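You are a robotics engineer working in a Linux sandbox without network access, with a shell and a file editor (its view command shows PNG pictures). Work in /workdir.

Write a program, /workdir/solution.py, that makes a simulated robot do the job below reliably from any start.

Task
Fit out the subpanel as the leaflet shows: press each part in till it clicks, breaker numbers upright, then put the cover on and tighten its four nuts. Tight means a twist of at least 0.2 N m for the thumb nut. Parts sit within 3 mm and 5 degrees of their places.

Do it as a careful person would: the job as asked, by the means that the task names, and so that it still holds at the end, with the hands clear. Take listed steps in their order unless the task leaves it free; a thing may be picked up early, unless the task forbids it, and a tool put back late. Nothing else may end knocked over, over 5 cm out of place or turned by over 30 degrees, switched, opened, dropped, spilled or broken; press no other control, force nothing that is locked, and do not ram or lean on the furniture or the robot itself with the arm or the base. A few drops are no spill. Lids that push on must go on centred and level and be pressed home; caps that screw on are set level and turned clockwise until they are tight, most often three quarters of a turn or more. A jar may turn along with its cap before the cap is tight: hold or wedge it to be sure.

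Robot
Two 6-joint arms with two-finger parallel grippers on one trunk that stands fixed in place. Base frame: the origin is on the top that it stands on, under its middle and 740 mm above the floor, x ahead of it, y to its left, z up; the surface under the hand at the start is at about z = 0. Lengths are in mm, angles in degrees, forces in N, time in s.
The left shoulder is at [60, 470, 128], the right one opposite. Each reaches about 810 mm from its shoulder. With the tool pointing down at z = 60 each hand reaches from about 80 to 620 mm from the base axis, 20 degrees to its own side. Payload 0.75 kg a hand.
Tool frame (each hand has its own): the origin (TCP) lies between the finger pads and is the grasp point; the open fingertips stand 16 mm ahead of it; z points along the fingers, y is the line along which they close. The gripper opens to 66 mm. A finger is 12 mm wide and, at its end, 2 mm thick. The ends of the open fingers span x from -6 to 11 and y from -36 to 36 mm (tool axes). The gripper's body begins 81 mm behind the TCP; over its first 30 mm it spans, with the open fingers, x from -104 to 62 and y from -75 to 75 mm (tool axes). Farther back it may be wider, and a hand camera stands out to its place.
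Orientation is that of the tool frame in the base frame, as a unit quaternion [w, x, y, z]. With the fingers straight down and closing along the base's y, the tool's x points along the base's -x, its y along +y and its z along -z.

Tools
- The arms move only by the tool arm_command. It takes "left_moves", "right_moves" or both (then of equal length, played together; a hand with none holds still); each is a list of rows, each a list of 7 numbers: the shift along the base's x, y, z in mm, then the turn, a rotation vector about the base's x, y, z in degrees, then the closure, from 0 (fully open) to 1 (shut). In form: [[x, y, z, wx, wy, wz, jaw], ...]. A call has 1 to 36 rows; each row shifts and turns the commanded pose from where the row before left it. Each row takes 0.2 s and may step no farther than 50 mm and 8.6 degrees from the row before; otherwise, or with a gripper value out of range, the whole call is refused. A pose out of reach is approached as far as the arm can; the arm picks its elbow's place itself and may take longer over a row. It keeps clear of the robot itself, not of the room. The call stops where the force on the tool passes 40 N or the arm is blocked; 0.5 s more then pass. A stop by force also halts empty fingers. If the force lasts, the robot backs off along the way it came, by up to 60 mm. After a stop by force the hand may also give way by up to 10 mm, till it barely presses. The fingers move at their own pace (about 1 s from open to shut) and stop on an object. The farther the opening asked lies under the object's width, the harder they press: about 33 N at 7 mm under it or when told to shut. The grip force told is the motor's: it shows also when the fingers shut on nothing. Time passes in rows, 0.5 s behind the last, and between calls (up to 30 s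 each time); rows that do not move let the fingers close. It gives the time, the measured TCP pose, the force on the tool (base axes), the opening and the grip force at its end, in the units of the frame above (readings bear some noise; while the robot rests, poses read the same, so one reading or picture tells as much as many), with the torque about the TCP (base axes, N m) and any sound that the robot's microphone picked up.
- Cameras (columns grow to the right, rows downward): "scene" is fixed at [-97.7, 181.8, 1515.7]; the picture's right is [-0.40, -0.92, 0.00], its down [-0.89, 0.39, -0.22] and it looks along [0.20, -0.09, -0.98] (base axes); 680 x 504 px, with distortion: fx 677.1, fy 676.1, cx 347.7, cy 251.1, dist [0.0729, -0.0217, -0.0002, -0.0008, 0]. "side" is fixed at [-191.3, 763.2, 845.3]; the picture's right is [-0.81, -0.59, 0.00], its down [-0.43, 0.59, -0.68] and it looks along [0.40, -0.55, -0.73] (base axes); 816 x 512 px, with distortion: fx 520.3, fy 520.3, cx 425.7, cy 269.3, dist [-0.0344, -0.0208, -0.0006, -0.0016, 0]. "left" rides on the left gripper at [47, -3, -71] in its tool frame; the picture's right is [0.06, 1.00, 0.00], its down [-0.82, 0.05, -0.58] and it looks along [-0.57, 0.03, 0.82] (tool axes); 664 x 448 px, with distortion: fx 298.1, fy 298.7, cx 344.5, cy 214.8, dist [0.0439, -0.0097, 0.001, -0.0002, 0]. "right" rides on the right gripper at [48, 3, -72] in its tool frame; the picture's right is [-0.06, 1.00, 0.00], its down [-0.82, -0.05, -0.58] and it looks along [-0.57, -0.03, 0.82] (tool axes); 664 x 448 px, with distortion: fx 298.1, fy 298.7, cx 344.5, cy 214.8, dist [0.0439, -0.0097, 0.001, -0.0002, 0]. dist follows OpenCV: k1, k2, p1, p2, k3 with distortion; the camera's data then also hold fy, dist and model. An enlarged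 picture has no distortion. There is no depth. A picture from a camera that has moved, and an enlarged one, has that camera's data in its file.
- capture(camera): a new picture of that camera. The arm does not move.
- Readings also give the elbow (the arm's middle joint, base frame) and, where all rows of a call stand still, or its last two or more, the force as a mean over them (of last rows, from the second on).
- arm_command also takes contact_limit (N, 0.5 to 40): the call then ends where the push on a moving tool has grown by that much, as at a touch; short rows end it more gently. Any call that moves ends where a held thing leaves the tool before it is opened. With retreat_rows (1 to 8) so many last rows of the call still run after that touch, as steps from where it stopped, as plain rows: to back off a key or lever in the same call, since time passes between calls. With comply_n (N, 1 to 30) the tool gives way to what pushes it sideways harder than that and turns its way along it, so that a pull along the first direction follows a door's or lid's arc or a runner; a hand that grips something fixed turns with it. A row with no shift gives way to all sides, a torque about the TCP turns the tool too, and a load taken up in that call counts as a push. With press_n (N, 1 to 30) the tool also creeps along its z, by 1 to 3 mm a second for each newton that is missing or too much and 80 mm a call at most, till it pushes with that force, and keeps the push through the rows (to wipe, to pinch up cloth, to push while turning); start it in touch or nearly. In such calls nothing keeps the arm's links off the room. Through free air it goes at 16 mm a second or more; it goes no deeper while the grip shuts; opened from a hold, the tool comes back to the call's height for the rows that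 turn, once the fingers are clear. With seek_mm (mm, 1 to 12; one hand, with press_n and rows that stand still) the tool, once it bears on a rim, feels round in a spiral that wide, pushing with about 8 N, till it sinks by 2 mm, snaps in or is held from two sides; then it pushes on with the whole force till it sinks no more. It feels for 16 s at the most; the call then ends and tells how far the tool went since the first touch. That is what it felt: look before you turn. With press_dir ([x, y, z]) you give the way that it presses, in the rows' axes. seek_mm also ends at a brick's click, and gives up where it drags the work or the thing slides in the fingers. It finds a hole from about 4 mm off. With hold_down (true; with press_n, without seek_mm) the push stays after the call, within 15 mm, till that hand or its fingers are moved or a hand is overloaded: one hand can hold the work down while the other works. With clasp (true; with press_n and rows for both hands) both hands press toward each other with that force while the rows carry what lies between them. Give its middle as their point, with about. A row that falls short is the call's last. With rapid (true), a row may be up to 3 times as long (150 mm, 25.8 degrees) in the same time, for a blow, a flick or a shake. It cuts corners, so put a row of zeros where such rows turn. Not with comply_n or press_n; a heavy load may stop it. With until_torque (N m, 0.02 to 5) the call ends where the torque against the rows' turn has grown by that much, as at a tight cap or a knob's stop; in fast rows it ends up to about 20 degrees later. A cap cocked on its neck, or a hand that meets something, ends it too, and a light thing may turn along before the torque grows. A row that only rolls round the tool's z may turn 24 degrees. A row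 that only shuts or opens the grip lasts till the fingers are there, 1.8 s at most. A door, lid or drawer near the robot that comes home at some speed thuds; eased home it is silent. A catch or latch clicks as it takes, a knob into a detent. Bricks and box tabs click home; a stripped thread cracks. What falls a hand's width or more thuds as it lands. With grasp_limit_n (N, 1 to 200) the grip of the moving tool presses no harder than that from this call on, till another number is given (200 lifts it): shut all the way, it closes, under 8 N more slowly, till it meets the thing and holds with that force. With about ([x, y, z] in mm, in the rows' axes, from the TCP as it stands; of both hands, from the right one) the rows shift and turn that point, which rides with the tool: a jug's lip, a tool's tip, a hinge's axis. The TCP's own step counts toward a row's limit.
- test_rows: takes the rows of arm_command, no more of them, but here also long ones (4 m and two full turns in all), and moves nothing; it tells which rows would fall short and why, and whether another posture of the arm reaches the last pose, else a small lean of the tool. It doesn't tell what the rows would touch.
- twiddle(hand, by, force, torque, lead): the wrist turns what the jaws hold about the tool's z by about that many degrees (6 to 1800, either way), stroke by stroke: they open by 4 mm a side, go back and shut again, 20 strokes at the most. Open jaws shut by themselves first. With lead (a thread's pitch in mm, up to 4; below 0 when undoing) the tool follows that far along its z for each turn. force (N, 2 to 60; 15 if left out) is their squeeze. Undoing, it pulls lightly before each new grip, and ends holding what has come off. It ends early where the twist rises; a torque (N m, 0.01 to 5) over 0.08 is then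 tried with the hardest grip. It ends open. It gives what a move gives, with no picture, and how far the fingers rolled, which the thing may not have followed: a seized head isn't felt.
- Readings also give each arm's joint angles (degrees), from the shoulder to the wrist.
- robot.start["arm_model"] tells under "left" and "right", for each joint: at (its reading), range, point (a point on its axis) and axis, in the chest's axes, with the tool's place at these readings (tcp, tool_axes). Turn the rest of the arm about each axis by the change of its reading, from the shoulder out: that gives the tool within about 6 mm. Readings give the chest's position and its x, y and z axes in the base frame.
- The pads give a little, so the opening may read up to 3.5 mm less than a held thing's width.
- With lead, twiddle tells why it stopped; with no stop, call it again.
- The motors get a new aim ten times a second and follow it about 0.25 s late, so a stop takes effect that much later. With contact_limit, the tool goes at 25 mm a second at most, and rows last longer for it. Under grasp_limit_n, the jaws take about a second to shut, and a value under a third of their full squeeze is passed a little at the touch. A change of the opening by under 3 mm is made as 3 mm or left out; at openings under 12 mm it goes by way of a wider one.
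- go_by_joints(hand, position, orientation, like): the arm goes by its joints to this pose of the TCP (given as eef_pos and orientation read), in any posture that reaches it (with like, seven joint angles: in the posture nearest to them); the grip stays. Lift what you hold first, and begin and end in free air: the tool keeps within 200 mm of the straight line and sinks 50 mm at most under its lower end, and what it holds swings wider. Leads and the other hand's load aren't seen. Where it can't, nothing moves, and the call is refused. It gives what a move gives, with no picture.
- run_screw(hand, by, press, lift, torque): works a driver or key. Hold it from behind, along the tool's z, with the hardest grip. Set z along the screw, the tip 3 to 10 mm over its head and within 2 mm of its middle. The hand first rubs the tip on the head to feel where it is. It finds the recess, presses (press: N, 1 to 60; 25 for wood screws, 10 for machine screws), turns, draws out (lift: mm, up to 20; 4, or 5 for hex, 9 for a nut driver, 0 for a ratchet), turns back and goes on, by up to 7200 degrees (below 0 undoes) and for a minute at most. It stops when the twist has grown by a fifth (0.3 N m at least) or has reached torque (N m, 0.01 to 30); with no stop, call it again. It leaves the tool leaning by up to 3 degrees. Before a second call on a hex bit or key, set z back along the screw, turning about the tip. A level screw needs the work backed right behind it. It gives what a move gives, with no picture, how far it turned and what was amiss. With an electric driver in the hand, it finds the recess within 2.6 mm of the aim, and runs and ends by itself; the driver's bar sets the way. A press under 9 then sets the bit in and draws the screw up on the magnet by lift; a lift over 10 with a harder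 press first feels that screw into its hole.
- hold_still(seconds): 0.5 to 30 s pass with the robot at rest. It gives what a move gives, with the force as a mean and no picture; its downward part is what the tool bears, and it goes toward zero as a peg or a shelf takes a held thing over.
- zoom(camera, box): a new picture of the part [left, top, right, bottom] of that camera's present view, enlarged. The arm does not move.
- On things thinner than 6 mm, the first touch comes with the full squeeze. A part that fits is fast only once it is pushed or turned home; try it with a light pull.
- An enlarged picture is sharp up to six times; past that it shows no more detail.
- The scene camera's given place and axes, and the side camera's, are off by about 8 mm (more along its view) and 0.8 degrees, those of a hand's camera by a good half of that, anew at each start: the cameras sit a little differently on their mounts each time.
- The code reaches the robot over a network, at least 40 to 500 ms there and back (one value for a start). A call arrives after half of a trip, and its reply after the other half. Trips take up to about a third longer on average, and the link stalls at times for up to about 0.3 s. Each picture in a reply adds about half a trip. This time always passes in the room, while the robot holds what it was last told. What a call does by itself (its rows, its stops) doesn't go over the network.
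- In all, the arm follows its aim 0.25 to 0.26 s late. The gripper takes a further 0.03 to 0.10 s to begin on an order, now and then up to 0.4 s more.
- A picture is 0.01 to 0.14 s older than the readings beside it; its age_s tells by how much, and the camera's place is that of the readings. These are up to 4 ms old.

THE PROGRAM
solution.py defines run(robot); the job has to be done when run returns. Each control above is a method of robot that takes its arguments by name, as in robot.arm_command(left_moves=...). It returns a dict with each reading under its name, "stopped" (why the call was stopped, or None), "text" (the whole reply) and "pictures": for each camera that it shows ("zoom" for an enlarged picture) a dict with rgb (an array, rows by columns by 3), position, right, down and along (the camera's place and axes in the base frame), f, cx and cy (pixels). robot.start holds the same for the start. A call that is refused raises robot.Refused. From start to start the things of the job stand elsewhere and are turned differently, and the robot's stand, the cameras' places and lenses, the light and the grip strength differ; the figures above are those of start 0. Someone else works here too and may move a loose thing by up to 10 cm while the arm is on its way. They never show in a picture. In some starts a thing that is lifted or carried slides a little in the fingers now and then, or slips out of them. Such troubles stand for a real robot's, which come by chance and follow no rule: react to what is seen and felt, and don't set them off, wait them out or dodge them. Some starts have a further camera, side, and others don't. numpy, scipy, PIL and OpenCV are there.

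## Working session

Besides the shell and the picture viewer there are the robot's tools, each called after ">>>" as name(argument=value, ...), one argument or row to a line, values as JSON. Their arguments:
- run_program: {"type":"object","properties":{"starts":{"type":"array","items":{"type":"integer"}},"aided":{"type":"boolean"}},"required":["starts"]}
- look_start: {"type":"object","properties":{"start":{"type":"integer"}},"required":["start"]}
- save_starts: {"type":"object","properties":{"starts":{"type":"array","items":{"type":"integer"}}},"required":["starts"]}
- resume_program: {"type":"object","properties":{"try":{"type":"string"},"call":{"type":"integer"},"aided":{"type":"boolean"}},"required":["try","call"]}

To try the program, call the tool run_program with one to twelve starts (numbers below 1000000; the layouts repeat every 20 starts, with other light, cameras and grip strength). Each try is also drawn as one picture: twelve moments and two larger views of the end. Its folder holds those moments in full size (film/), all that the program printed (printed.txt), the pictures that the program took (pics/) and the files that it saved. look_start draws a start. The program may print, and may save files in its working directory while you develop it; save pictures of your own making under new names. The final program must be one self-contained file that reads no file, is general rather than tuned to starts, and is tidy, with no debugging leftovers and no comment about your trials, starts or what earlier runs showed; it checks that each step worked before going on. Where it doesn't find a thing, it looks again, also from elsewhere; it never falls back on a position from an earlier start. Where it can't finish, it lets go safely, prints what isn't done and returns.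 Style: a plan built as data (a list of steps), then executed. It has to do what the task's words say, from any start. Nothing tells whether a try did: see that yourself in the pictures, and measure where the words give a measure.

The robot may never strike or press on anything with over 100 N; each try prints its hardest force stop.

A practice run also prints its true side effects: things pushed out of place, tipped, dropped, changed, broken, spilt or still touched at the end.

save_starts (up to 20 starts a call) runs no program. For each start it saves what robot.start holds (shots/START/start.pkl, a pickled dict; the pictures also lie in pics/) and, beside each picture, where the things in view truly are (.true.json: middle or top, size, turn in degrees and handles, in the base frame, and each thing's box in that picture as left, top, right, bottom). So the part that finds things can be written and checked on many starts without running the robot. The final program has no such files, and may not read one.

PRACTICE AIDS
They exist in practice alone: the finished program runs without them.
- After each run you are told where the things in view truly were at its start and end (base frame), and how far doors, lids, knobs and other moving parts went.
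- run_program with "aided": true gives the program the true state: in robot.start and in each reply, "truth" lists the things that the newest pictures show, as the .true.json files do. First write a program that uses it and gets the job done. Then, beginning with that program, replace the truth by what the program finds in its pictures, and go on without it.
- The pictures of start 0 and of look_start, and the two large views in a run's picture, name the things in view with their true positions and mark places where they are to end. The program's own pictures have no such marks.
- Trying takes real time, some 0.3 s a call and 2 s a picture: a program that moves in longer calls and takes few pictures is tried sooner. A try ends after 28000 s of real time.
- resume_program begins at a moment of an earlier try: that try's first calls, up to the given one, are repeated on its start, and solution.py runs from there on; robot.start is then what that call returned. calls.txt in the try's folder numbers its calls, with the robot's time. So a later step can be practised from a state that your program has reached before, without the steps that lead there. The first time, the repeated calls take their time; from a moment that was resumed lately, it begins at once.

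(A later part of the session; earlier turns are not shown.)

```bash
cd /workdir; cat src/f_job.py
```

```text
# ---------------------------------------------------------------- the job

CRUISE = 185.0
TIGHT = 0.27  # N m
STOCK = {COVER: 1, LEAFLET: 1, DOUBLE_BREAKER: 1, RED_BREAKER: 3, BLUE_BREAKER: 2, YELLOW_BREAKER: 1,
         GROUND_BAR: 1, BUSHING: 3, LUG_COVER: 2, NEUTRAL_BAR: 1, NUT: 4}
VIEWPOINTS = [(-20, 60, 210, -30, (0, 0)), (-60, 110, 140, -80, (0, 8)), (20, 100, 130, -130, (10, 0)),
              (10, 60, 150, -175, (-10, -8)), (-20, 30, 130, -90, (-12, 0)), (-70, 60, 135, -20, (10, 10)),
              (-10, 30, 140, 30, (0, -10))]  # over the panel, for the left hand: x, y, z, turn, lean


@dataclass
class Load:
    """A thing in a hand."""
    thing: Thing
    hold: Hold
    held: np.ndarray  # its pose in the tool's frame
    bias: np.ndarray = field(default_factory=lambda: np.eye(4))  # how far off the camera's fit of that pose lies
    score: float = 0.0  # of that fit
    aside: tuple = (0, 0)  # the offset from its seat that it is aimed at
    rims: list = field(default_factory=list)  # and those at which it did not go in

    @property
    def arm(self):
        return self.hold.arm

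    @property
    def pose(self):
        return self.arm.tool @ self.held

    @property
    def point(self):
        return self.held[:3, 3]

    @property
    def offset(self):
        """The offset from its seat at which it is now likeliest to go in."""
        spots = np.mgrid[-4:4.1:0.25, -4:4.1:0.25].reshape(2, -1).T
        chances = [1 - 0.45 * np.exp(-((spots - rim) ** 2).sum(1) / 2) for rim in self.rims]
        return spots[np.prod([np.exp(-((spots - self.aside) ** 2).sum(1) / 4), *chances], axis=0).argmax()]

    def tool_for(self, place, *shift):
        return shifted(place @ inv(self.held), *(shift or (0, 0, 0)))

    def seen(self, picture, others, spread):
        """The thing's pose in the tool's frame as the picture has it, and the share of its edges seen. spread is
        along and about the pads' own axes: across, along the closing line and down."""
        closing, down = self.hold.grasp[:3, 1], -self.hold.pose[2, :3]
        pads = pose(apply(self.hold.grasp, PADS), square([np.cross(closing, down), closing, down]))
        T, score = measure([picture], self.thing.kind, self.pose @ self.bias, spread, others, (14, 10, 6, 4, 3, 2), pads)
        return inv(self.arm.tool) @ T, score


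class Job:
    def __init__(self, robot):
        self.robot, self.arms = robot, [Arm(robot, "left"), Arm(robot, "right")]
        self.things, self.panel, self.load = [], None, None
        self.placed, self.misses, self.clicks_before = {}, [], 0
        self.scene_fix, self.first_pictures, self.first_scene = np.eye(4), [], []
        columns = [(*arm.chain.shoulder[:2], radius, 0, top, BLACK, 0) for arm in self.arms
                   for radius, top in ((108, 22), (68, 200))]
        mast = np.array([(x - 0.34 * (z - 110), y, z) for z in (110, 600) for y in (-45, 45) for x in (-45, 45)])
        self.frame = [(Shape([(mast, BLACK, 0)], columns + [(0, 0, 54, 0, 58, GREY, 0), (0, 0, 45, 0, 135, BLACK, 0)], 10), np.eye(4))]

    def scene(self, but=None):
        return [(thing.kind.shape, thing.pose) for thing in self.things if thing is not but and not thing.lost]

    def loose(self, *kinds):
        return [thing for thing in self.things if thing.kind in kinds and not thing.fitted and not thing.lost]

    def ways(self, thing):
        return Ways(thing, self.arms, self.scene(thing) + self.frame, self.misses)

    def park(self, arm, far=False):
        spot = level(60, 730 * arm.sign, 90 * arm.sign, 330) if far else level(330, 500 * arm.sign, 0, 280)
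        arm.travel(spot @ DOWN, 280)

    def use(self, arm):
        for other in self.arms:
            if other is not arm and other.sign * other.tool[1, 3] < 400:
                self.park(other)

    # -------- getting ready

    def overview(self):
        """The scene camera's whole view and enlarged parts of it, with the arms out of the way."""
        for arm in self.arms:
            arm.jaw = OPEN
            self.park(arm)
            self.park(arm, far=True)
        whole = Picture(self.robot.capture(camera="scene")["pictures"]["scene"])
        points = whole.pixels(np.array([(x, y, 30) for x, y in product(*np.linspace(*TABLE, 20).T)]))
        pictures, size = [whole], whole.size / 2.6
        for corner in np.mgrid[0:1:3j, 0:1:3j].reshape(2, -1).T * (whole.size - size):
            if (np.abs(points - corner - size / 2) < 0.4 * size).all(1).any():
                reply = self.robot.zoom(camera="scene", box=np.r_[corner, corner + size].round().astype(int).tolist())
                pictures.append(Picture(reply["pictures"]["zoom"]))
        for picture in pictures:
            picture.place = self.scene_fix @ picture.place
        for arm in self.arms:
            self.park(arm)
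        return pictures

    def align_scene(self, pictures):
        """Corrects the scene camera's given place so that it sees the panel where the hands do."""
        picture, true = best_view(pictures, PANEL, self.panel.pose), self.panel.pose
        T = sweep(picture, PANEL.shape, true, 0.035 * picture.focal[0], rolls=(-1.5, 0, 1.5))
        T, score, _ = fit([picture], PANEL.shape, T, (8, 8, 12, 0.8, 0.8, 0.8), pivot=inv(true) @ pose(picture.eye), prior=true)
        LOG("align", score, six(true @ inv(T)))  #DBG
        if score > 0.4:
            self.scene_fix = true @ inv(T) @ self.scene_fix
            for picture in pictures:
                picture.place = true @ inv(T) @ picture.place

    def view_panel(self, arm, reach):
        """A view of the panel for calibrating the arm, or None."""
        picture, others = arm.look(), self.scene(self.panel)
        T = sweep(picture, PANEL.shape, self.panel.pose, reach, others, (-6, -3, 0, 3, 6))
        T, score, covariance = fit([picture], PANEL.shape, T, (20, 20, 20, 5, 5, 5), others, (16, 12, 8, 5, 3, 2))
        LOG("view", arm.side, round(score, 2), six(T))  #DBG
        return (arm, arm.q, inv(picture.place) @ T, covariance) if score > 0.5 else None

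    def get_ready(self):
        """Finds the panel, calibrates both arms and their cameras on it, and takes stock of the parts."""
        backdrops, views = {}, []
        for arm in self.arms:
            arm.reset(shifted(arm.tool, 0, 0, 20))
            arm.travel(level(300, 380 * arm.sign, 0, 260) @ DOWN, 260)
            backdrops[arm] = [self.robot.start["pictures"][arm.side]["rgb"], arm.look().rgb]
        pictures = self.overview()
        self.things = [Thing(PANEL, T, True) for score, T in find(pictures, PANEL) if score > 0.2]
        if not self.things:
            raise Failed("the panel is not in sight")
        self.panel = self.things[0]
        for arm in self.arms:
            for x, y, z, yaw, lean in VIEWPOINTS:
                place = level(x, y * arm.sign, yaw * arm.sign, z) @ pose(rotation=turn(lean[0] * arm.sign, lean[1], 0))
                arm.travel(arm.leaned(self.panel.pose @ place @ DOWN), 0)
                if arm in backdrops:
                    arm.find_mount(backdrops.pop(arm))
                first = not any(view[0] is arm for view in views)
                views += filter(None, [self.view_panel(arm, 90 if first else 45)])
                if first and views:
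                    self.panel.pose = calibrate(self.arms, views, self.panel.pose)
            if sum(view[0] is arm for view in views) < 4:
                raise Failed(f"the {arm.side} camera does not show the panel well enough")
            self.panel.pose = calibrate(self.arms, views, self.panel.pose)
            self.park(arm)
        self.align_scene(pictures)
        self.take_stock(pictures)

    def take_stock(self, pictures):
        """Finds the things on the table, the plainest first. A part that does not show is noted as lost."""
        missing = dict(STOCK)
        for least, kind in product((0.45, 0.15), STOCK):
            found = find(pictures, kind, self.scene(), missing[kind]) if missing[kind] else []
            LOG("stock", kind.name, [(round(float(s), 2), six(T)[[0, 1, 5]].round(1).tolist()) for s, T in found]) if found else 0  #DBG
            found = [Thing(kind, T, kind is LEAFLET) for score, T in found if score > least]
            self.things += found
            missing[kind] -= len(found)
        self.things += [Thing(kind, self.panel.pose, lost=True) for kind in STOCK if kind is not LEAFLET for _ in range(missing[kind])]
        self.first_pictures, self.first_scene = pictures, self.scene() + self.frame

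    # -------- finding things again

    def close_views(self, point, others, radius=0, most=3):
        """Pictures of a point among these other things, from different sides, by the nearer hand."""
        arm, views = min(self.arms, key=lambda arm: np.linalg.norm(arm.chain.shoulder - point)), {}
        ahead, back = np.degrees(np.arctan2(*(point - arm.chain.shoulder)[1::-1])), np.array([-25, 0, max(105, 135 - point[2], radius)])
        for yaw, lean in product(range(-120, 121, 30), ((0, 0), (0, 20), (0, -20), (20, 0), (-20, 0))):
            view = arm.leaned(level(*point[:2], ahead + yaw, point[2]) @ DOWN @ pose(rotation=turn(*lean, 0)) @ pose(-back), back)
            view = shifted(view, 0, 0, max(120 - view[2, 3], 0))
            eye = (view @ arm.mount)[:3, 3]
            if yaw not in views and trace(others, eye, unit(point - eye)[None])[0] > np.linalg.norm(point - eye) - 8 \
                    and arm.joints(view) is not None and room(view, OPEN, others) > 12:
                views[yaw] = view
        self.use(arm)
        arm.jaw, views, pictures = OPEN, list(views.values()), []
        for i in np.linspace(0, len(views) - 1, min(most, len(views))).round().astype(int):
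            arm.travel(views[i], 260 if point[0] < 170 else 0 if pictures else CRUISE)  # higher up, the mast leans away
            pictures.append(arm.look())
        return pictures

    def inspect(self, thing, place):
        """Looks closely whether a thing lies near the place; if so, notes its pose."""
        kind, others = thing.kind, self.scene(thing) + self.frame
        pictures = self.close_views(place, others, kind.shape.radius)
        T = identify(pictures, kind, place, others) if pictures else None
        thing.lost = T is None
        if not thing.lost:
            thing.pose = T
            thing.pose = level(*apply(T, (0, 0, kind.grip))[:2], yaw_of(T)) if thing.stands else T
            LOG("found", thing.middle, T[:3, 2], T[:3, 0], thing.stands)  #DBG
        return not thing.lost

    def leads(self, thing, pictures):
        """The places where a lost thing may be, the likeliest first."""
        def strange(surveys, most):
            patches = sorted((patch for survey in surveys for patch in survey.strangers(kind)), key=lambda patch: -patch[0])
            fresh = (place for _, place in patches if all(np.linalg.norm(place - other) > kind.shape.radius for other in tried))
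            for place in islice(fresh, most):
                tried.append(place)
                LOG("lead", kind.name, place)  #DBG
                yield place

        kind, scene, tried = thing.kind, self.scene() + self.frame, []
        yield from strange([Survey(picture, scene, earlier, self.first_scene)
                            for picture, earlier in zip(pictures[1:], self.first_pictures[1:])], 3)
        yield thing.middle
        yield from (apply(T, kind.shape.centre) for score, T in find(pictures, kind, self.scene(), 2) if score > 0.1)
        spots = np.mgrid[90:600:160, -560:600:160, 80:81].reshape(3, -1).T
        for spot in sorted(spots, key=lambda spot: np.linalg.norm(spot - thing.middle)):
            yield from strange([Survey(picture, scene) for picture in self.close_views(spot, scene, most=2)], 1)

    def look_again(self, needed):
        """Checks that the loose things are where they were, and searches for those that are not."""
        pictures = self.overview()
        surveys = {picture: Survey(picture, self.scene() + self.frame, earlier, self.first_scene)
                   for picture, earlier in zip(pictures, self.first_pictures)}
        for thing in self.things:
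            if not thing.fitted and not thing.lost:
                thing.lost = not surveys[best_view(pictures, thing.kind, thing.pose)].confirms(thing.kind, thing.pose)
        LOG("lost", [thing.kind.name for thing in self.wanted(needed)])  #DBG
        for thing in sorted(self.wanted(needed), key=lambda thing: -thing.kind.shape.radius):
            found = any(self.inspect(thing, place) for place in self.leads(thing, pictures))
            thing.searches = 0 if found else thing.searches + 1

    def wanted(self, needed):
        """The lost things that are worth a search: each once, and twice more if no other of the needed kind is left."""
        more = 0 if self.loose(needed) else 2
        return [thing for thing in self.things if thing.lost and thing.searches <= more * (thing.kind is needed)]

    def stand_up(self, thing):
        """Takes a thing from where it has fallen and stands it upright on a free place, in as many carries as that takes."""
        carried = False
        for _ in range(7):
            ways = self.ways(thing)
            holds = carried and ways.righting(thing.pose, True) or ways.righting(thing.pose) or ways.righting(thing.pose, slack=7)
            if holds:
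                LOG("righting", thing.kind.name, holds[0].arm.side, [(round(h.cost, 1), fallen(h.pose), h.width, h.slack, h.tool[:3, 3].round(), h.tool[:3, 2]) for h in holds])  #DBG
                self.put_down(self.pick(thing, holds[0]), holds[1].pose)
            else:
                self.make_room(thing)
            if not self.inspect(thing, thing.middle):
                raise Failed(f"the {thing.kind.name} is not where it was left")
            carried = bool(holds)
            if carried and thing.stands:
                return
        raise Failed(f"the {thing.kind.name} does not stand up")

    def make_room(self, thing):
        """Moves the nearest loose neighbour of a thing away."""
        apart = {other: other.kind.shape.distance(apply(inv(other.pose) @ thing.pose, thing.kind.shape.points))
                 for other in self.loose(*STOCK) if other is not thing and other.kind is not COVER}
        for other in sorted(apart, key=apart.get):
            if apart[other] < 45 and (holds := self.ways(other).righting(other.pose)):
                LOG("making room", other.kind.name, other.middle)  #DBG
                return self.put_down(self.pick(other, holds[0]), holds[1].pose)
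        thing.lost = True
        raise Failed(f"the fingers can't get at the {thing.kind.name}")

    def tidy_up(self, needed):
        """Finds what is lost and stands up what has fallen. The cover is taken as it lies."""
        if self.wanted(needed):
            self.look_again(needed)
        fell = [thing for thing in self.things if not (thing.fitted or thing.lost or thing.stands or thing.kind is COVER)]
        for thing in sorted(fell, key=lambda thing: -thing.middle[2]):
< truncated lines 270-345 >
..., 0, 0, height), self.scene(load.thing),
                       [apply(load.held, shape.points[::3]), apply(load.held, shape.skin[0])])
        self.check_load(load)

    def put_down(self, load, place):
        arm, thing, points = load.arm, load.thing, load.thing.kind.shape.points
        self.carry(load, place, 20)
        for height, speed in ((7, 10), (-2, 5)):
            arm.slide(load.tool_for(place, 0, 0, height), speed=speed, free=False)
        height = apply(load.pose, points)[:, 2].min()
        LOG("put", six(load.pose), height, arm.force)  #DBG
        if height > 1.5:
            arm.push(3, apply(load.held, thing.kind.shape.centre))
            height = apply(load.pose, points)[:, 2].min()
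        arm.push(0, load.point)
        if height > 12:
            self.misses.append(load.tool_for(place))
            raise Failed(f"something lies where the {thing.kind.name} was to be put")
        thing.pose = place
        thing.take_place(load.pose)
        arm.grip(load.hold.width + 12)
        self.load = None
        arm.rise(45, speed=20)

    def let_go(self):
        """Puts down what a hand still holds and takes both hands up. Returns whether that worked."""
        for _ in range(3):
            try:
                load = self.load
                if load and load.arm.holding:
                    load.arm.push(0, load.point)
                    load.arm.rise(25, speed=10, free=False)
                    ways = self.ways(load.thing)
                    tilts = sorted(stances(load.hold.grasp), key=lambda stance: (stance[1], abs(stance[0])))
                    self.put_down(load, next((end for tilt, _ in tilts for end in ways.landings(load.hold, tilt)), load.hold).pose)
                    load.thing.lost = True
                elif load:
                    load.thing.pose, load.thing.lost, self.load = load.pose, True, None
                for arm in self.arms:
                    if arm.tool[2, 3] < CRUISE - 5:
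                        arm.push(0, (0, 0, 0))
                        arm.grip(max(arm.jaw, arm.opening + 10))
                    if arm.tool[2, 3] < CRUISE - 5 or not arm.aim_known:
                        arm.rise(max(CRUISE - arm.tool[2, 3], 10), speed=20, free=False)
                return True
            except Failed as reason:
                print(f"while letting go: {reason}")
        return False

    def fetch(self, kind, seat):
        """Takes a thing of the kind into a hand that reaches the seat; returns it and the pose that it is to have."""
        things = self.loose(kind)
        if not things:
            raise Failed(f"no {kind.name} in sight")
        for _ in range(4):
            hop = route([self.ways(thing) for thing in things], seat)
            if not hop:
                self.stand_up(things[0])
                continue
            thing, start, end, last = hop
            LOG("route", kind.name, start.arm.side, last, "tilt", np.degrees(np.arccos(-0.99999 * start.tool[2, 2])), start.cost, end.cost, six(start.pose)[[0, 1, 5]], six(end.pose)[[0, 1, 5]])  #DBG
            load = self.pick(thing, start)
            if last:
                return load, end.pose
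            self.put_down(load, end.pose)
            things = [thing]
        raise Failed(f"the {kind.name} can't be brought to its place")

    # -------- fitting

    def carry_out(self, step):
        self.tidy_up(step.kind)
        step.action(self, step)
        self.press_home(step)
        self.clicks_before = sum(arm.clicks for arm in self.arms)

    def clicked(self, kind):
        """Whether in this step a part of the kind has clicked, if it is one that does, and none has stayed popped out."""
        return sum(arm.clicks for arm in self.arms) >= self.clicks_before + (kind.top > 0)

    def bring(self, step):
        """Brings a thing into the step's seat; returns the load and that seat."""
        load, seat = self.fetch(step.kind, self.panel.pose @ step.seat)
        self.carry(load, shifted(seat, *step.beside, 0), step.kind.entry + 20)
        if any(step.beside):
            load.aside = np.sign(step.beside)
            load.arm.slide(load.tool_for(seat, *step.beside, step.kind.entry + 11), speed=10)
        self.lower_in(load, seat)
        return load, seat

    def leave(self, step, load, seat):
        load.thing.pose, load.thing.fitted = seat, True
        self.load, self.placed[step] = None, load

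    def lower_in(self, load, seat):
        """Lowers a load into its seat. If it comes to sit on a rim, tries again round about."""
        arm, kind = load.arm, load.thing.kind
        within = (0.8, 0.8, 3, 0.6, 0.6, 0.25) if kind is COVER else (0.8, 0.8, 3, 1.2, 1.2, 0.8 if kind.period else 5)
        while len(load.rims) < 22:
            tool, offset = load.tool_for(seat), load.offset
            if np.abs(gap(tool, arm.placed(arm.needed(tool)))).max() > 2.5 or room(tool, kind.width + 2, self.scene(load.thing)) < -1:
                raise Failed(f"the {kind.name} has slid too far in the fingers")
            arm.slide(load.tool_for(seat, *offset, kind.entry + 6), speed=8)
            arm.settle(load.tool_for(seat, *offset, kind.entry + 5), within, load.point, 4)
            above = gap(seat, load.pose)[:2]
            arm.slide(load.tool_for(seat, *offset, kind.entry - 3), speed=4, free=False)
            height = load.pose[2, 3] - seat[2, 3]
            for newtons in (4, 6, 8, 8, 8, 8):
                arm.push(newtons, load.point)
                before, height = height, load.pose[2, 3] - seat[2, 3]
                LOG("lower", newtons, gap(seat, load.pose), arm.force, offset)  #DBG
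                if height < 1.5 or before - height < 0.5 and newtons == 8:
                    break
            if kind.top and self.clicked(kind) or height + min(load.bias[2, 3], 0) < kind.sunk:
                return
            load.rims.append(above)
            self.back_out(load, seat)
        raise Failed(f"the {kind.name} does not go into its place")

    def back_out(self, load, seat):
        """Lifts a load off the rim of its seat."""
        x, y, height = gap(seat, load.pose)[:3]
        load.rims.append((x, y))
        load.arm.push(0, load.point)
        load.arm.rise(load.thing.kind.entry + 14 - height, speed=8)
        self.check_load(load)

    def press(self, arm, point, forces, kind):
        """Presses harder and harder till all has clicked or the hand slides down; returns whether anything gave."""
        start, clicks, gain = arm.tool[2, 3], arm.clicks, 1.0
        for newtons in forces:
            if self.clicked(kind) or arm.tool[2, 3] < start - 4.5:
                break
            stopped = arm.push(gain * newtons, point)
            LOG("press", newtons, gain, arm.tool[2, 3] - start, arm.force, self.clicked(kind))  #DBG
            if stopped:
                break
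            gain = np.clip(gain * newtons / max(arm.force[2], 1), 0.75, 1.15)
        slid_down = arm.tool[2, 3] < start - 4.5
        arm.push(0, point)
        return self.clicked(kind) or arm.clicks > clicks or slid_down

    def press_in(self, step):
        """Sets a part in and presses it with the fingers that hold it."""
        if step not in self.placed:
            load, seat = self.bring(step)
            for _ in range(2):
                if self.press(load.arm, load.point, (19, 28, 35), step.kind):
                    break
                self.back_out(load, seat)
                self.lower_in(load, seat)
            self.release(step, load, seat)

    def lay_on(self, step):
        if step not in self.placed:
            self.release(step, *self.bring(step))

    def release(self, step, load, seat):
        self.leave(step, load, seat)
        load.arm.push(0, load.point)
        load.arm.grip(step.kind.width + 10)
        load.arm.rise(45, speed=15)

    def press_home(self, step):
        """Presses with the fingertips on the step's part and on its neighbours, as long as a click is missing."""
        covered, tips = any(other.kind is COVER for other in self.placed), pose((3.5, 0, TIP))
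        apart = {other: np.linalg.norm(gap(step.seat, other.seat)[:2]) for other in self.placed
                 if other.kind.top and other.seat[2, 3] + other.kind.top > RIM * covered}
        near = sorted((other for other in apart if apart[other] < step.kind.shape.radius + 25), key=apart.get)
        for load in (self.placed[other] for other in near[:1] + near if not self.clicked(step.kind)):
            arm, kind = load.arm, load.thing.kind
            on_top = pose(load.thing.pose[:3, 3] + (0, 0, kind.top), (load.thing.pose @ load.hold.grasp)[:3, :3]) @ inv(tips)
            self.use(arm)
            arm.travel(shifted(on_top, 0, 0, 16), 0 if np.linalg.norm(gap(arm.tool, on_top)[:2]) < 20 else CRUISE)
            arm.grip(kind.straddle)
            arm.slide(shifted(on_top, 0, 0, 9), speed=8)
            arm.settle(shifted(on_top, 0, 0, 8), (1.3, 1.3, 3, 3, 3, 5), tips[:3, 3], 3)
            arm.slide(shifted(on_top, 0, 0, -3), speed=4, free=False)
            self.press(arm, tips[:3, 3], (20, 30, 37, 44), step.kind)
            arm.rise(30, speed=15)
        if step.kind.top and not self.clicked(step.kind):
            self.take_back(step)
            raise Failed(f"the {step.kind.name} did not click")

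    def take_back(self, step):
        """Counts a thing that has not taken in its place as loose again."""
        thing = self.placed.pop(step).thing
        thing.fitted, thing.lost = False, True

    # -------- nuts

    def free_spins(self, load, seat):
        """How far the hand can turn about the stud with its hold on the nut: clockwise and the other way."""
        ends, others = [], self.scene(load.thing) + self.frame
        for direction in (-10, 10):
            spin, roll = 0, load.arm.needed(seat @ load.hold.grasp)[5]
            while abs(spin) < 300:
                tools = [seat @ level(0, 0, spin + direction, z) @ load.hold.grasp for z in (0, NUT.entry)]
                readings = [load.arm.joints(tool) for tool in tools]
                if any(q is None or abs(q[5]) > 160 or abs(q[5] - roll) > 40 for q in readings) \
                        or room(tools[0], NUT.width + 12, others, False) < 3:
                    break
                spin, roll = spin + direction, readings[0][5]
            ends.append(spin)
        return ends

    def swing(self, load, seat, start, end, height, sink=0.0, slow=False, **options):
        """Turns the hand about the stud from one spin to another, with the nut at this height over its seat."""
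        shares = np.linspace(0, 1, int(abs(end - start) / 20) + 2)[1:]
        path = [load.arm.needed(seat @ level(0, 0, start + s * (end - start), height - s * sink) @ load.hold.grasp)
                for s in shares]
        return load.arm.follow(path, 20, spin=7.8 if slow or load.hold.grasp[2, 2] > -0.999 else 22, **options)

    def nut_height(self, step):
        """Measures how far over its seat a nut on its stud is."""
        load = self.placed[step]
        arm, seat, picture, others = load.arm, load.thing.pose, load.arm.look(), self.scene(load.thing)
        T, score = max((measure([picture], NUT, shifted(seat, 0, 0, height), (0.4, 0.4, 2, 0.1, 0.1, 0.01), others)
                        for height in (0.5, 3.5, 6.5)), key=lambda trial: trial[1])
        LOG("nut", score, gap(seat, T)[:3], "hand", gap(seat, arm.tool @ inv(load.hold.grasp))[:3])  #DBG
        if score < 0.35:
            if arm.tool[2, 3] > (seat @ load.hold.grasp)[2, 3] + 20:
                self.take_back(step)
            raise Failed("the thumb nut does not show on its stud")
        return T[2, 3] - seat[2, 3]

    def start_nut(self, step):
        """Sets a nut on its stud and turns it till the thread holds it against a light pull."""
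        load, seat = self.bring(step)
        arm = load.arm
        for _ in range(4):
            low = self.free_spins(load, seat)[0]
            arm.push(0, load.point)
            self.swing(load, seat, 0, low, load.pose[2, 3] - seat[2, 3], 1.5, free=False)
            seat, height = seat @ level(0, 0, low), load.pose[2, 3]
            arm.push(2, load.point, (0, 0, 1))
            LOG("pull", load.pose[2, 3] - height, arm.force)  #DBG
            if load.pose[2, 3] < height + 1.2:
                self.leave(step, load, seat)
                return arm.push(0, load.point)
            arm.rise(12, speed=8)
            seat = seat @ level(0, 0, self.free_spins(load, seat)[1] / 2)
            arm.travel(load.tool_for(seat, 0, 0, NUT.entry + 12), 0)
            self.check_load(load)
            self.lower_in(load, seat)
        raise Failed("the thumb nut does not take the thread")

    def screw_on(self, step):
        """Runs a nut down stroke by stroke. It is tight once it is down and a new stroke meets the twist at once."""
        at_nut = step not in self.placed
        if at_nut:
            self.start_nut(step)
        load = self.placed[step]
        arm, seat, height, stops = load.arm, load.thing.pose, 7.0, 0
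        low, high = self.free_spins(load, seat)
        LOG("spins", low, high)  #DBG
        stroke = min(high - low, 270)
        for count in range(int(3600 / max(stroke, 50))):
            if at_nut:
                arm.grip(NUT.width + 12)
                self.swing(load, seat, high - stroke if count else 0, high, height)
            else:
                above = seat @ level(0, 0, high, 28) @ load.hold.grasp
                self.use(arm)
                arm.jaw = NUT.width + 14
                arm.travel(above, 0 if np.linalg.norm(gap(arm.tool, above)[:2]) < 20 else CRUISE)
                arm.settle(above, (2, 2, 4, 3, 3, 9), (0, 0, TIP), 2)
            if not at_nut or count % round(270 / stroke) == 0:
                height = self.nut_height(step)
            hold = seat @ level(0, 0, high, height) @ load.hold.grasp
            if not at_nut:
                arm.slide(hold, speed=8)
            arm.settle(hold, (2, 2, 2, 3, 3, 9), (0, 0, TIP), 2)
            arm.grip(0)
            if not -4 < arm.opening - NUT.width < 3:
                raise Failed("the fingers missed the thumb nut")
            sink = np.clip(height, 0, PITCH * stroke / 360)
            stopped = self.swing(load, seat, high, high - stroke, height, sink, height < 2, free=False, until_torque=TIGHT)
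            turned = (20 - yaw_of(arm.tool @ inv(hold))) % 360 - 20
            LOG("stroke", count, height, turned, stopped, arm.reply[arm.side + "_moment"], arm.opening)  #DBG
            height, at_nut, stops = height - sink, not stopped, stops + bool(stopped)
            if stopped:
                arm.grip(NUT.width + 14)
                arm.rise(28, speed=12)
                if "torque" in stopped and turned < 70 and self.nut_height(step) < 2.5:
                    return arm.rise(30)
            if stops == 5:
                break
        raise Failed("the thumb nut does not get tight")
```

```bash
cd /workdir; sed -n 266,348p src/f_job.py; cat src/z_plan.py src/a0_head.py
```

```text
        if self.wanted(needed):
            self.look_again(needed)
        fell = [thing for thing in self.things if not (thing.fitted or thing.lost or thing.stands or thing.kind is COVER)]
        for thing in sorted(fell, key=lambda thing: -thing.middle[2]):
            self.stand_up(thing)

    # -------- picking and putting down

    def spot(self, arm, thing):
        """Measures a thing that is to be picked with the hand's camera."""
        picture, kind, others, old = arm.look(), thing.kind, self.scene(thing), thing.pose
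        spread = (8, 8, 0.7, 0.3, 0.3, 8 if kind.period or fallen(old) == 1 else 0.01)
        T, score = measure([picture], kind, old, spread, others, (18, 12, 8, 5, 3, 2))
        if score < 0.6:
            T, score = max((T, score), measure([picture], kind, slid(picture, kind, old, 15, others), spread, others,
                                               (12, 8, 5, 3, 2, 2)), key=lambda trial: trial[1])
        LOG("spot", kind.name, score, hue_match(picture, kind, T, others), gap(old, T))  #DBG
        if score < 0.4:
            T = next((T for _, T in matches([picture], kind, thing.middle, others + self.frame) if not differ(kind, T, old)), None)
        if T is None:
            thing.lost = True
            raise Failed(f"the {kind.name} is not where it was")
        thing.take_place(T)

    def pick(self, thing, hold):
        """Looks at a thing from close by and closes the fingers on it."""
        kind, arm, back = thing.kind, hold.arm, max(60, 115 - hold.tool[2, 3])
        self.use(arm)
        arm.jaw, thing.pose = OPEN, hold.pose
        view = arm.leaned(hold.tool @ pose((0, 0, -back)))
        points = apply(view, hand_points(OPEN))
        view = shifted(view, 0, 0, max(Relief(self.scene(), points, 24).lift(points) + 15, 0))
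        arm.travel(shifted(view, 0, 0, 15), CRUISE)
        arm.reset(view)
        self.spot(arm, thing)
        goal = thing.pose @ hold.grasp
        arm.jaw = hold.opening
        if goal[2, 2] > -0.97:
            arm.glide(shifted(goal, 0, 0, 40), self.scene())
        arm.slide(shifted(goal, 0, 0, 24))
        arm.settle(shifted(goal, 0, 0, 24), (2, 2, 5, 2, 2, 2), (0, 0, TIP), 3)
        stopped = arm.slide(shifted(goal, 0, 0, 1), speed=10, free=False)
        if not (stopped or arm.tool[2, 3] > goal[2, 3] + 5 and arm.force[2] > 5):
            arm.settle(goal, (1.5, 1.5, 1.5, 2, 2, 2), (0, 0, TIP), 3)
            arm.grip(0)
        LOG("gripped", kind.name, arm.opening, six(inv(goal) @ arm.tool))  #DBG
        if arm.jaw or not -4.5 < arm.opening - hold.width < 3:
            self.misses.append(hold.tool)
            thing.lost = True
            raise Failed(f"the fingers missed the {kind.name}")
        arm.holding = arm.opening
        self.load = load = Load(thing, hold, inv(arm.tool) @ thing.pose)
        picture, others = arm.look(), self.scene(thing)
        load.held[1, 3] = inv(hold.grasp)[1, 3]
        before = load.held  #DBG
        standing, score = load.seen(picture, others, (1.5, 0.3, 0.05, 0.05, 0.05, 1 if kind.period else 0.01))
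        load.held = standing if score > 0.4 else load.held
        loose, load.score = load.seen(picture, others, self.play(kind))
        load.bias = inv(load.held) @ loose if load.score > 0.4 else load.bias
        LOG("standing", load.score, six(inv(before) @ load.held), six(load.bias))  #DBG
        return load

    @staticmethod
    def play(kind):
        """How far a thing may slide and turn between the pads."""
        return 3, 0.3, 3, 1, 6, 1 if kind.period else 0.01

    def check_load(self, load):
        """Looks whether the thing has slid in the fingers."""
        seen, score = load.seen(load.arm.look(), self.scene(load.thing), self.play(load.thing.kind))
        held, points = seen @ inv(load.bias), load.thing.kind.shape.points
        moved = np.linalg.norm(apply(held, points) - apply(load.held, points), axis=1).max()
        LOG("hold", load.thing.kind.name, score, moved, six(inv(load.held) @ held))  #DBG
        if score > 0.45 and moved > np.interp(min(score, load.score), (0.6, 0.8), (3.6, 1.2)):
            load.held = held

    def carry(self, load, place, height):
        """Takes a load to this height over the place."""
        shape = load.thing.kind.shape
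        load.arm.glide(load.tool_for(place, 0, 0, height), self.scene(load.thing),
                       [apply(load.held, shape.points[::3]), apply(load.held, shape.skin[0])])
        self.check_load(load)



# ---------------------------------------------------------------- the plan

@dataclass(eq=False)
class Step:
    name: str
    action: object
    kind: Kind
    seat: np.ndarray  # in the panel's frame
    beside: tuple = (0, 0)  # it comes down at this offset, clear of its neighbour


SINGLES = [RED_BREAKER, BLUE_BREAKER, YELLOW_BREAKER, RED_BREAKER, RED_BREAKER, BLUE_BREAKER]
PLAN = [
    *(Step(f"bushing {i + 1}", Job.press_in, BUSHING, level(*hole, z=5)) for i, hole in enumerate(HOLES)),
    Step("neutral bar", Job.press_in, NEUTRAL_BAR, level(76.2, 86.1, z=FLOOR)),
    Step("ground bar", Job.press_in, GROUND_BAR, level(76.2, -86.1, z=FLOOR)),
    *(Step(f"lug cover {i + 1}", Job.press_in, LUG_COVER, level(*lug, z=FLOOR)) for i, lug in enumerate(LUGS)),
    Step("main breaker in slots 1 and 2", Job.press_in, DOUBLE_BREAKER, level(-5, 3 * SLOT, z=19.5)),
    *(Step(f"{kind.name} in slot {i + 3}", Job.press_in, kind, level(-5, (1.5 - i) * SLOT, z=19.5), (0, -7))
      for i, kind in enumerate(SINGLES)),
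    Step("cover", Job.lay_on, COVER, level(0, 0, z=RIM)),
    *(Step(f"thumb nut {i + 1}", Job.screw_on, NUT, level(*stud, z=71.7)) for i, stud in enumerate(STUDS)),
]


def attempt(job, name, action, tries):
    """Runs an action till it works, letting go after each setback; returns whether it worked."""
    for _ in range(tries):
        try:
            action()
            return True
        except Failed as reason:
            print(f"{name}: {reason}")
            LOG("FAILED", name, reason)  #DBG
            job.let_go()
            CHECKPOINT(job, "failed", step=name)  #DBG
    return False


def run(robot):
    job, undone = Job(robot), list(PLAN)
    if attempt(job, "getting ready", job.get_ready, 3):
        while undone and attempt(job, undone[0].name, lambda: job.carry_out(undone[0]), 7):
            undone.pop(0)
    for arm in job.arms:
        attempt(job, "taking the hands clear", lambda: job.park(arm), 2)
    print("Not done: " + ", ".join(step.name for step in undone) if undone else "The subpanel is fitted out and closed.")
"""Fits out the subpanel: bushings, bars, lug covers, breakers, the cover and its four thumb nuts.

Lengths are in mm, angles in degrees, forces in N. Poses are 4 x 4 matrices in the base frame.
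"""
from copy import copy
from dataclasses import dataclass, field
from functools import cached_property, lru_cache
from itertools import islice, product

import cv2
import numpy as np
from scipy.optimize import least_squares
from scipy.spatial.transform import Rotation
```

```bash
cd /workdir; cat src/e_ways.py src/b_models.py
```

```text
# ---------------------------------------------------------------- ways to hold and carry

TILTS = (0, 8, 16, 24, 34, 45)
WAYS = [(False, 0), (False, 8), (False, 16), (True, 0), (True, 8), (False, 24), (True, 16), (True, 24),
        (False, 34), (True, 34), (False, 45), (True, 45)]  # by way of the table or not, and the last tilt; best first


def fallen(T):
    """0 for a thing that is upright, 1 for one on its side, 2 for one upside down."""
    return int(T[2, 2] < 0.7) + int(T[2, 2] < -0.7)


@dataclass(eq=False)
class Thing:
    kind: Kind
    pose: np.ndarray
    fitted: bool = False
    lost: bool = False
    searches: int = 0  # that were in vain

    @property
    def middle(self):
        return apply(self.pose, self.kind.shape.centre)

    def take_place(self, T):
        """Moves level, as it lies, to the place and turn of that pose."""
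        twins = [T @ level(0, 0, spin) for spin in np.arange(0, 360, self.kind.period or 2)]
        yaw = min((gap(self.pose, twin)[3:] for twin in twins), key=np.linalg.norm)[2]
        self.pose = level(*apply(T, self.kind.shape.centre)[:2], yaw, self.middle[2]) @ pose(-self.middle) @ self.pose

    @property
    def stands(self):
        return self.pose[2, 2] > 0.988 and self.pose[2, 3] < 3


@dataclass
class Hold:
    """A way in which an arm holds a thing that has the given pose: grasp is the tool's pose in the thing's frame."""
    arm: Arm
    pose: np.ndarray
    grasp: np.ndarray
    width: float
    slack: float  # how much wider than that the fingers open
    cost: float = 0.0

    @property
    def tool(self):
        return self.pose @ self.grasp

    @property
    def opening(self):
        return min(self.width + self.slack, OPEN)


def fitting_grasp(kind, spin, tilt):
    """The grasp with which a thing is fitted, turned by spin and tilted about the closing line."""
    height = kind.grip + 4 * np.cos(np.radians(tilt)) + 6 * abs(np.sin(np.radians(tilt)))
    return level(kind.handle, 0, 90 + spin, height) @ DOWN @ pose(rotation=turn(0, tilt, 0)) @ pose(-PADS)


@lru_cache(None)
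def all_grasps(kind):
    """Every grasp at the kind's pinches in which the fingers touch it nowhere else: (grasp, width)."""
    grasps = []
    for (axis, width, middle), angle, flip in product(kind.pinches, range(0, 360, 10), (0, 180)):
        R = np.roll(np.eye(3), axis - 1, 0) @ turn(0, angle, 0) @ turn(0, 0, flip)
        depth = 5 if kind.period or axis < 2 else kind.shape.size[0] / 2 - 3.5  # the tips reach past a bore
        grasp = pose(middle, R) @ pose((-3.5, 0, depth - TIP))
        if kind.shape.distance(apply(grasp, finger_shape(round(width + 2)).points)) > 0:
            spins = range(0, 180, 15) if axis < 2 and not kind.period else (0,)
            grasps += [(level(0, 0, spin) @ grasp, width) for spin in spins]
    return grasps


def stances(grasp):
    """The tilts of the tool at which a thing in this grasp can be set down, and how far it then has to settle."""
    axis = grasp[2] if abs(grasp[2, 1]) < 0.7 else grasp[0]
    tilts = [(90 * k - np.degrees(np.arctan2(axis[0], axis[2])) + 180) % 360 - 180 for k in range(4)]
    return [(tilt - settle * np.sign(tilt), settle) for tilt in tilts for settle in (0, 6, 12) if 0 <= abs(tilt) - settle < 53]


def room(tool, opening, others, tips=True):
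    """How far the hand, with or without its fingertips, stays from the table and the other things."""
    points = hand_points(round(opening))
    points = apply(tool, points if tips else points[points[:, 2] < 5])
    near = [(shape, T) for shape, T in others if np.linalg.norm(points - apply(T, shape.centre), axis=1).min() < shape.radius + 15]
    return min([points[:, 2].min() + 6, *(shape.distance(apply(inv(T), points)) for shape, T in near)])


class Ways:
    """The ways in which the arms can hold and carry one thing among the others."""

    def __init__(self, thing, arms, others, misses):
        self.thing, self.kind, self.arms, self.others, self.misses = thing, thing.kind, arms, others, misses

    def rated(self, hold):
        """Whether the hold is in reach and has room; sets its cost."""
        arm, tool = hold.arm, hold.tool
        swings = (-35, 35) if self.kind is NUT and hold.pose[2, 3] > RIM + 3 else (0,)
        span = max(arm.chain.span(hold.pose @ level(0, 0, swing) @ hold.grasp) for swing in swings)
        if span > Chain.STRETCH or (spare := room(tool, hold.opening, self.others)) < 1.5 or (q := arm.joints(tool)) is None:
            return False
        raised = shifted(tool, 0, 0, 140)
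        if tool[2, 2] > -0.9 and arm.joints(arm.leaned(raised)) is None or room(raised, hold.opening, self.others) < 0:
            return False
        above = room(shifted(tool, 0, 0, 9), hold.opening, self.others)
        missed = sum(np.abs(gap(tool, other)).max() < 12 for other in self.misses)
        hold.cost += 0.3 * max(12 - spare, 0) + max(12 - above, 0) + 0.1 * max(span - 570, 0) + (q[5] / 120) ** 2 + 3 * missed
        return True

    def holds(self, arm, place, tilt, slack):
        """The best hold with this tilt on the upright thing at that place, for each grasp that symmetry keeps apart."""
        kind, best = self.kind, {}
        for spin in np.arange(0, 360, 180 if kind.period else 15):
            key = spin if kind.period == 360 else 0
            hold = Hold(arm, place @ level(0, 0, spin - key), fitting_grasp(kind, key, tilt), kind.width, slack)
            if self.rated(hold):
                best[key] = min(hold, best.get(key, hold), key=lambda choice: choice.cost)
        return best

    def carry(self, arm, start, end, tilt):
        """The best pair of holds, at the start and at the end, with which this arm can carry the thing, or None."""
        ends = self.holds(arm, end, tilt, 8)
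        starts = self.holds(arm, start, tilt, 16) if ends else {}
        return min(((starts[key], ends[key]) for key in starts if key in ends), key=cost_of, default=None)

    @cached_property
    def clearance(self):
        """A map of how far each place of the worktop is from its border and the other things."""
        relief = Relief(self.others, WORKTOP)
        free = np.pad(relief.heights[1:-1, 1:-1] == 0, 1).astype(np.uint8)
        relief.heights = -relief.CELL * cv2.distanceTransform(free, cv2.DIST_L2, 5)
        return relief

    def free_places(self, arms, rest, yaws, roomy, apart):
        """Poses of the thing on the table, turned from the pose rest, that are clear of the rest; the best first."""
        spots = np.mgrid[80:520:12, -500:580:12, 0:1].reshape(3, -1).T
        spans = np.max([np.linalg.norm((spots - arm.chain.shoulder)[:, :2], axis=1) for arm in arms], 0)
        spots, spans, places = spots[spans < 640], spans[spans < 640], []
        for yaw in yaws:
            spare = -self.clearance.lift(spots[:, None] + apply(level(0, 0, yaw) @ rest, self.kind.shape.skin[0][::4]) * (1, 1, 0))
            costs = np.abs(spans - 400).clip(50) + 0.15 * np.linalg.norm(spots - self.thing.pose[:3, 3], axis=1)
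            costs = np.where(spare > 16, costs + 2 * np.maximum(roomy - spare, 0), np.inf)
            for _ in range(max(24 // len(yaws), 5)):
                best = costs.argmin()
                places += [(costs[best], *spots[best, :2], yaw)] if np.isfinite(costs[best]) else []
                costs[np.linalg.norm(spots - spots[best], axis=1) < apart] = np.inf
        return [level(*place) @ rest for _, *place in sorted(places)]

    def relay(self, tilt, finishers, goal):
        """A carry to a place on the table from which one of the finishers (arm, tilt) takes the thing to the goal."""
        starts = [(min(hold.cost for hold in holds.values()), arm, signed) for arm in self.arms for signed in {tilt, -tilt}
                  if (holds := self.holds(arm, self.thing.pose, signed, 16))]
        for (_, arm, signed), (last, last_tilt) in product(sorted(starts, key=lambda start: start[0]), finishers):
            places = self.free_places((arm, last), np.eye(4), range(0, 360, 45) if self.kind.period else (0,), 50, 20)
            pairs = ((cost_of(pair) + cost_of(rest), pair) for place in places
                     if (pair := self.carry(arm, self.thing.pose, place, signed)) and (rest := self.carry(last, place, goal, last_tilt)))
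            if pairs := list(islice(pairs, 4)):
                return min(pairs, key=lambda choice: choice[0])[1]
        return None

    def landings(self, hold, tilt):
        """The holds in which the arm, with the tool at this tilt, sets the thing down on a free place; the best first."""
        shape, held = self.kind.shape, DOWN @ pose(rotation=turn(0, tilt, 0)) @ inv(hold.grasp)
        rest = shifted(held, *-apply(held, shape.centre)[:2], -apply(held, shape.points)[:, 2].min())
        if apply(rest @ hold.grasp, hand_points(round(hold.opening)))[:, 2].min() < 2:
            return []
        places = self.free_places([hold.arm], rest, range(0, 360, 30), 50 if self.kind is COVER else 110, 70)
        ends = [Hold(hold.arm, place, hold.grasp, hold.width, hold.slack, 0.04 * rank) for rank, place in enumerate(places)]
        return sorted(filter(self.rated, ends), key=lambda end: end.cost + abs(end.arm.joints(end.tool)[3]) / 20)

    def righting(self, start, must_turn=False, slack=12):
        """The first of the carries that get the thing from the pose start to stand upright on a free place, or None."""
        plans = []
        for (grasp, width), arm in product(all_grasps(self.kind), self.arms):
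            hold, tool = Hold(arm, start, grasp, width, slack), start @ grasp
            lean = np.degrees(np.arccos(np.clip(-tool[2, 2], -1, 1)))
            if lean < 53 and abs(tool[2, 1]) < 0.72:
                lever = np.linalg.norm(apply(grasp, PADS) - self.kind.shape.centre)
                hold.cost = (lean / 40) ** 2 + 8 * tool[2, 1] ** 2 + lever / 40 + max(width - 52, 0) / 4
                turns = [((tilt / 40) ** 2 + settle / 8 + 6 * left, tilt, left) for tilt, settle in stances(grasp)
                         if (left := fallen(DOWN @ pose(rotation=turn(0, tilt, 0)) @ inv(grasp))) <= fallen(start) - must_turn]
                if turns and self.rated(hold):
                    fingers = apply(tool, finger_shape(round(hold.opening)).points[::2])
                    spare = min(self.kind.shape.distance(apply(inv(start), fingers + (0, 0, up))) for up in (0, 8, 16))
                    hold.cost += 0.8 * max(4 - spare, 0)
                    plans += [(hold.cost + cost, hold, tilt, left) for cost, tilt, left in turns]
        pairs = ((hold, end, left) for _, hold, tilt, left in sorted(plans, key=lambda plan: plan[0])[:60]
                 for end in self.landings(hold, tilt)[:3 if must_turn else 14])
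        return next(((hold, end) for hold, end, left in islice(pairs, 4 if must_turn else 40)
                     if not left or self.righting(end.pose, True)), None)


def cost_of(holds):
    return sum(hold.cost for hold in holds)


def route(candidates, goal):
    """The next carry that brings one of several like things toward the goal: the thing, the holds at the start
    and at the end, and whether that end is the goal. What no arm can carry all the way goes by way of the table."""
    first = candidates[0]
    finishers = lru_cache(None)(lambda size: [(arm, tilt) for arm in first.arms for tilt in {size, -size}
                                              if first.holds(arm, goal, tilt, 8)])
    for by_table, size in WAYS:
        if by_table:
            hops = (([(ways.thing, pair) for ways in candidates if (pair := ways.relay(tilt, finishers(size), goal))]
                     for tilt in TILTS) if finishers(size) and first.kind is not COVER else ())
            hops = next(filter(None, hops), [])
        else:
            hops = [(ways.thing, pair) for ways in candidates for arm, tilt in finishers(size)
                    if (pair := ways.carry(arm, ways.thing.pose, goal, tilt))]
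        if hops:
            thing, pair = min(hops, key=lambda hop: cost_of(hop[1]))
            return thing, *pair, not by_table
    return None


# ---------------------------------------------------------------- the things of the job

FLOOR, RIM, SLOT, PITCH = 14.0, 67.5, 26.5, 1.25
HOLES = [(-82, 75), (-82, 0), (-82, -75)]
LUGS = [(76.1, 21), (76.1, -21)]
STUDS = [(-104, 134), (104, -134), (104, 134), (-104, -134)]


def both(span):
    return span, (-span[1], -span[0])


def disc(x, y, radius, z, colour):
    return x, y, radius, z - 0.3, z + 0.02, colour, 1.0


def panel_shape():
    blocks = [box((-118, 118), (-166, 166), (0, 10), WOOD, 0), box((-117, 117), (-147, 147), (0, FLOOR), GREY, 0),
              box((-48.3, 38.5), (-108, 108), (FLOOR, 19.5), DARK),
              box((8.9, 29.7), (-104.4, 104.4), (19.5, 19.7), COPPER)]
    blocks += [box(x, (-148, 148), (0, RIM), GREY, 0.5) for x in both((115, 118))]
    blocks += [box((-118, 118), y, (0, RIM), GREY, 0.5) for y in both((145, 148))]
    blocks += [box(x, y, (64, RIM), GREY, 0.5) for x in both((92.8, 115)) for y in both((122.8, 145))]
    blocks += [box(x, (-108, 108), (19.5, 26), DARK) for x in ((-48.3, -43.2), (33.4, 38.5))]
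    blocks += [box((11.5, 27.3), (y - 0.8, y + 0.8), (19.7, 27.4), (150, 75, 40), 0.5)
               for y in SLOT * (np.arange(8) - 3.5)]
    blocks += [box((38.5, x), (y - 5, y + 5), (FLOOR, 14.5), COPPER) for x, y in LUGS]
    for y, colour in ((86.1, WHITE), (-86.1, GREEN)):
        blocks += [box((62.8, 89.6), (y - 34.5, y + 34.5), (FLOOR, 14.3), colour, 0)]
        blocks += [box(x, (y - 34.5, y + 34.5), (FLOOR, 18), colour) for x in ((62.8, 66.6), (85.8, 89.6))]
        blocks += [box((62.8, 89.6), (y + a, y + b), (FLOOR, 18), colour) for a, b in both((30.7, 34.5))]
    drums = [(x, y, 3.8, RIM, 81.4, STEEL, 0.5) for x, y in STUDS]
    drums += [(x, y, 7.9, FLOOR, 30, STEEL, 1.0) for x, y in LUGS]
    drums += [disc(x, y, 11, FLOOR, (85, 70, 48)) for x, y in HOLES]
    return Shape(blocks, drums, 4.0)


def leaflet_shape():
    front = [(x + 148 * up, y, 257 * up) for up in (0, 1) for y in (-210, 210) for x in (0, 2)]
    return Shape([(np.array(front, float), (225, 222, 210), 1.0)], spacing=10.0)


def cover_shape():
    blocks = [box(x, (-148, 148), (0, 2), SHEET) for x in ((-118, -28.4), (18.3, 118))]
    blocks += [box((-28.4, 18.3), y, (0, 2), SHEET) for y in both((106.8, 148))]
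    blocks += [box((36.3, 47.7), (-34.5, 34.5), (2, 24.5), BLACK, 0.5), box((-70.8, -34.4), (-106.2, 106.2), (2, 2.1), WHITE)]
    return Shape(blocks, [disc(x, y, 4.4, 2, WOOD) for x, y in STUDS], 4.0)


def breaker_shape(colour, poles=1):
    more = SLOT / 2 * (poles - 1)
    blocks = [box((-38, 38), (-12.6 - more, 12.6 + more), (0, 46), BLACK),
              box((-22, 22), (-12.6 - more, 12.6 + more), (46, 60), colour),
              box((-2, 6.4), (-5.5 - more, 5.5 + more), (60, 69), BLACK, 0.5)]
    return Shape(blocks, [(-30.5, y, 3.9, 46, 47, STEEL, 1.0) for y in {-more, more}], 2.5)


def bar_shape(colour):
    return Shape([box((-9.1, 9.1), (-30, 30), (0, 15), colour),
                  box((-5.1, 5.1), (-28, 28), (15, 25.1), TIN)], spacing=2.0)


def round_shape(neck, shoulder, radius, top, colour, bore, mouth, shade):
    return Shape([], [(0, 0, radius, shoulder, top, colour, 1.0), (0, 0, neck, 0, shoulder, colour, 0.5),
                      disc(0, 0, bore, top, shade), disc(0, 0, mouth, 0.28, shade)], 2.0)


def cap_shape():
    return Shape([], [(0, 0, 12.5, 0, 22, YELLOW, 1), (0, 0, 11.5, 22, 23, YELLOW, 0), disc(0, 0, 8.1, 0.28, (80, 62, 15))], 2)


@dataclass(eq=False)
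class Kind:
    """A kind of thing, with its origin in the middle of its underside."""
    name: str
    shape: Shape
    period: float = 360  # the turn after which it looks the same; 0 if it is round
    width: float = 0  # to fit it, the fingers close on this width, along its x,
    grip: float = 0  # with their tips at this height,
    handle: float = 0  # this far along its x
    entry: float = 0  # how far over its seat it first meets the panel
    sunk: float = 3.5  # and under which height it is in
    top: float = 0  # the height at which fingertips press it home,
    straddle: float = 0  # with this opening
    pinches: tuple = ()  # where it can be held if it has fallen: the axis to close along, the width, the middle
    faces_robot: bool = False


def breaker(name, colour, poles=1):
    more = SLOT * (poles - 1)
    pinches = [(0, 44, (0, y, 56)) for y in {0, -more / 2, more / 2}] + [(2, 46, (x, 0, 23)) for x in (-34, 34)]
    pinches += [(1, 25.2 + more, (x, 0, z)) for x, z in ((0, 46), (0, 28), (0, 12), (-24, 26), (24, 26))]
    return Kind(name, breaker_shape(colour, poles), 360, 44, 48.5, entry=6.5, top=60, straddle=30, pinches=pinches)


def bar(name, colour):
    pinches = [(axis, width, (0, y, z)) for axis, width, z in ((0, 10.2, 21), (0, 18.2, 8), (2, 25.1, 12.5)) for y in (0, -20, 20)]
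    return Kind(name, bar_shape(colour), 180, 10.2, 18, entry=4, sunk=2.6, top=25.1, pinches=pinches + [(1, 56, (0, 0, 21)), (1, 60, (0, 0, 9))])


PANEL = Kind("panel", panel_shape(), faces_robot=True)
LEAFLET = Kind("leaflet", leaflet_shape(), faces_robot=True)
COVER = Kind("cover", cover_shape(), 360, 12, 5, handle=42, entry=14.5, pinches=[(0, 12, (42, 0, 13))])
BUSHING = Kind("bushing", round_shape(10.7, 9, 16, 22, WHITE, 7.3, 7.3, (85, 85, 85)), 0, 32, 13.5, entry=9,
               top=22, straddle=22, pinches=[(0, 32, (0, 0, 15.5)), (0, 32, (0, 0, 13)), (2, 22, (0, 0, 11))])
LUG_COVER = Kind("lug cover", cap_shape(), 0, 25, 11, entry=18, sunk=7, top=23, pinches=[(0, 25, (0, 0, 12)), (2, 23, (0, 0, 11.5))])
NUT = Kind("thumb nut", round_shape(8.3, 5.3, 12.8, 14.6, BRASS, 4.05, 4.7, (70, 45, 15)), 0, 25.6, 3.5, entry=11.8, sunk=10.1,
           pinches=[(0, 25.6, (0, 0, 10)), (0, 25.6, (0, 0, 7)), (2, 14.6, (0, 0, 7.3))])
NEUTRAL_BAR, GROUND_BAR = bar("neutral bar", (178, 174, 168)), bar("ground bar", GREEN)
DOUBLE_BREAKER, RED_BREAKER = breaker("double breaker", BLACK, 2), breaker("red breaker", RED)
BLUE_BREAKER, YELLOW_BREAKER = breaker("blue breaker", BLUE), breaker("yellow breaker", YELLOW)
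```

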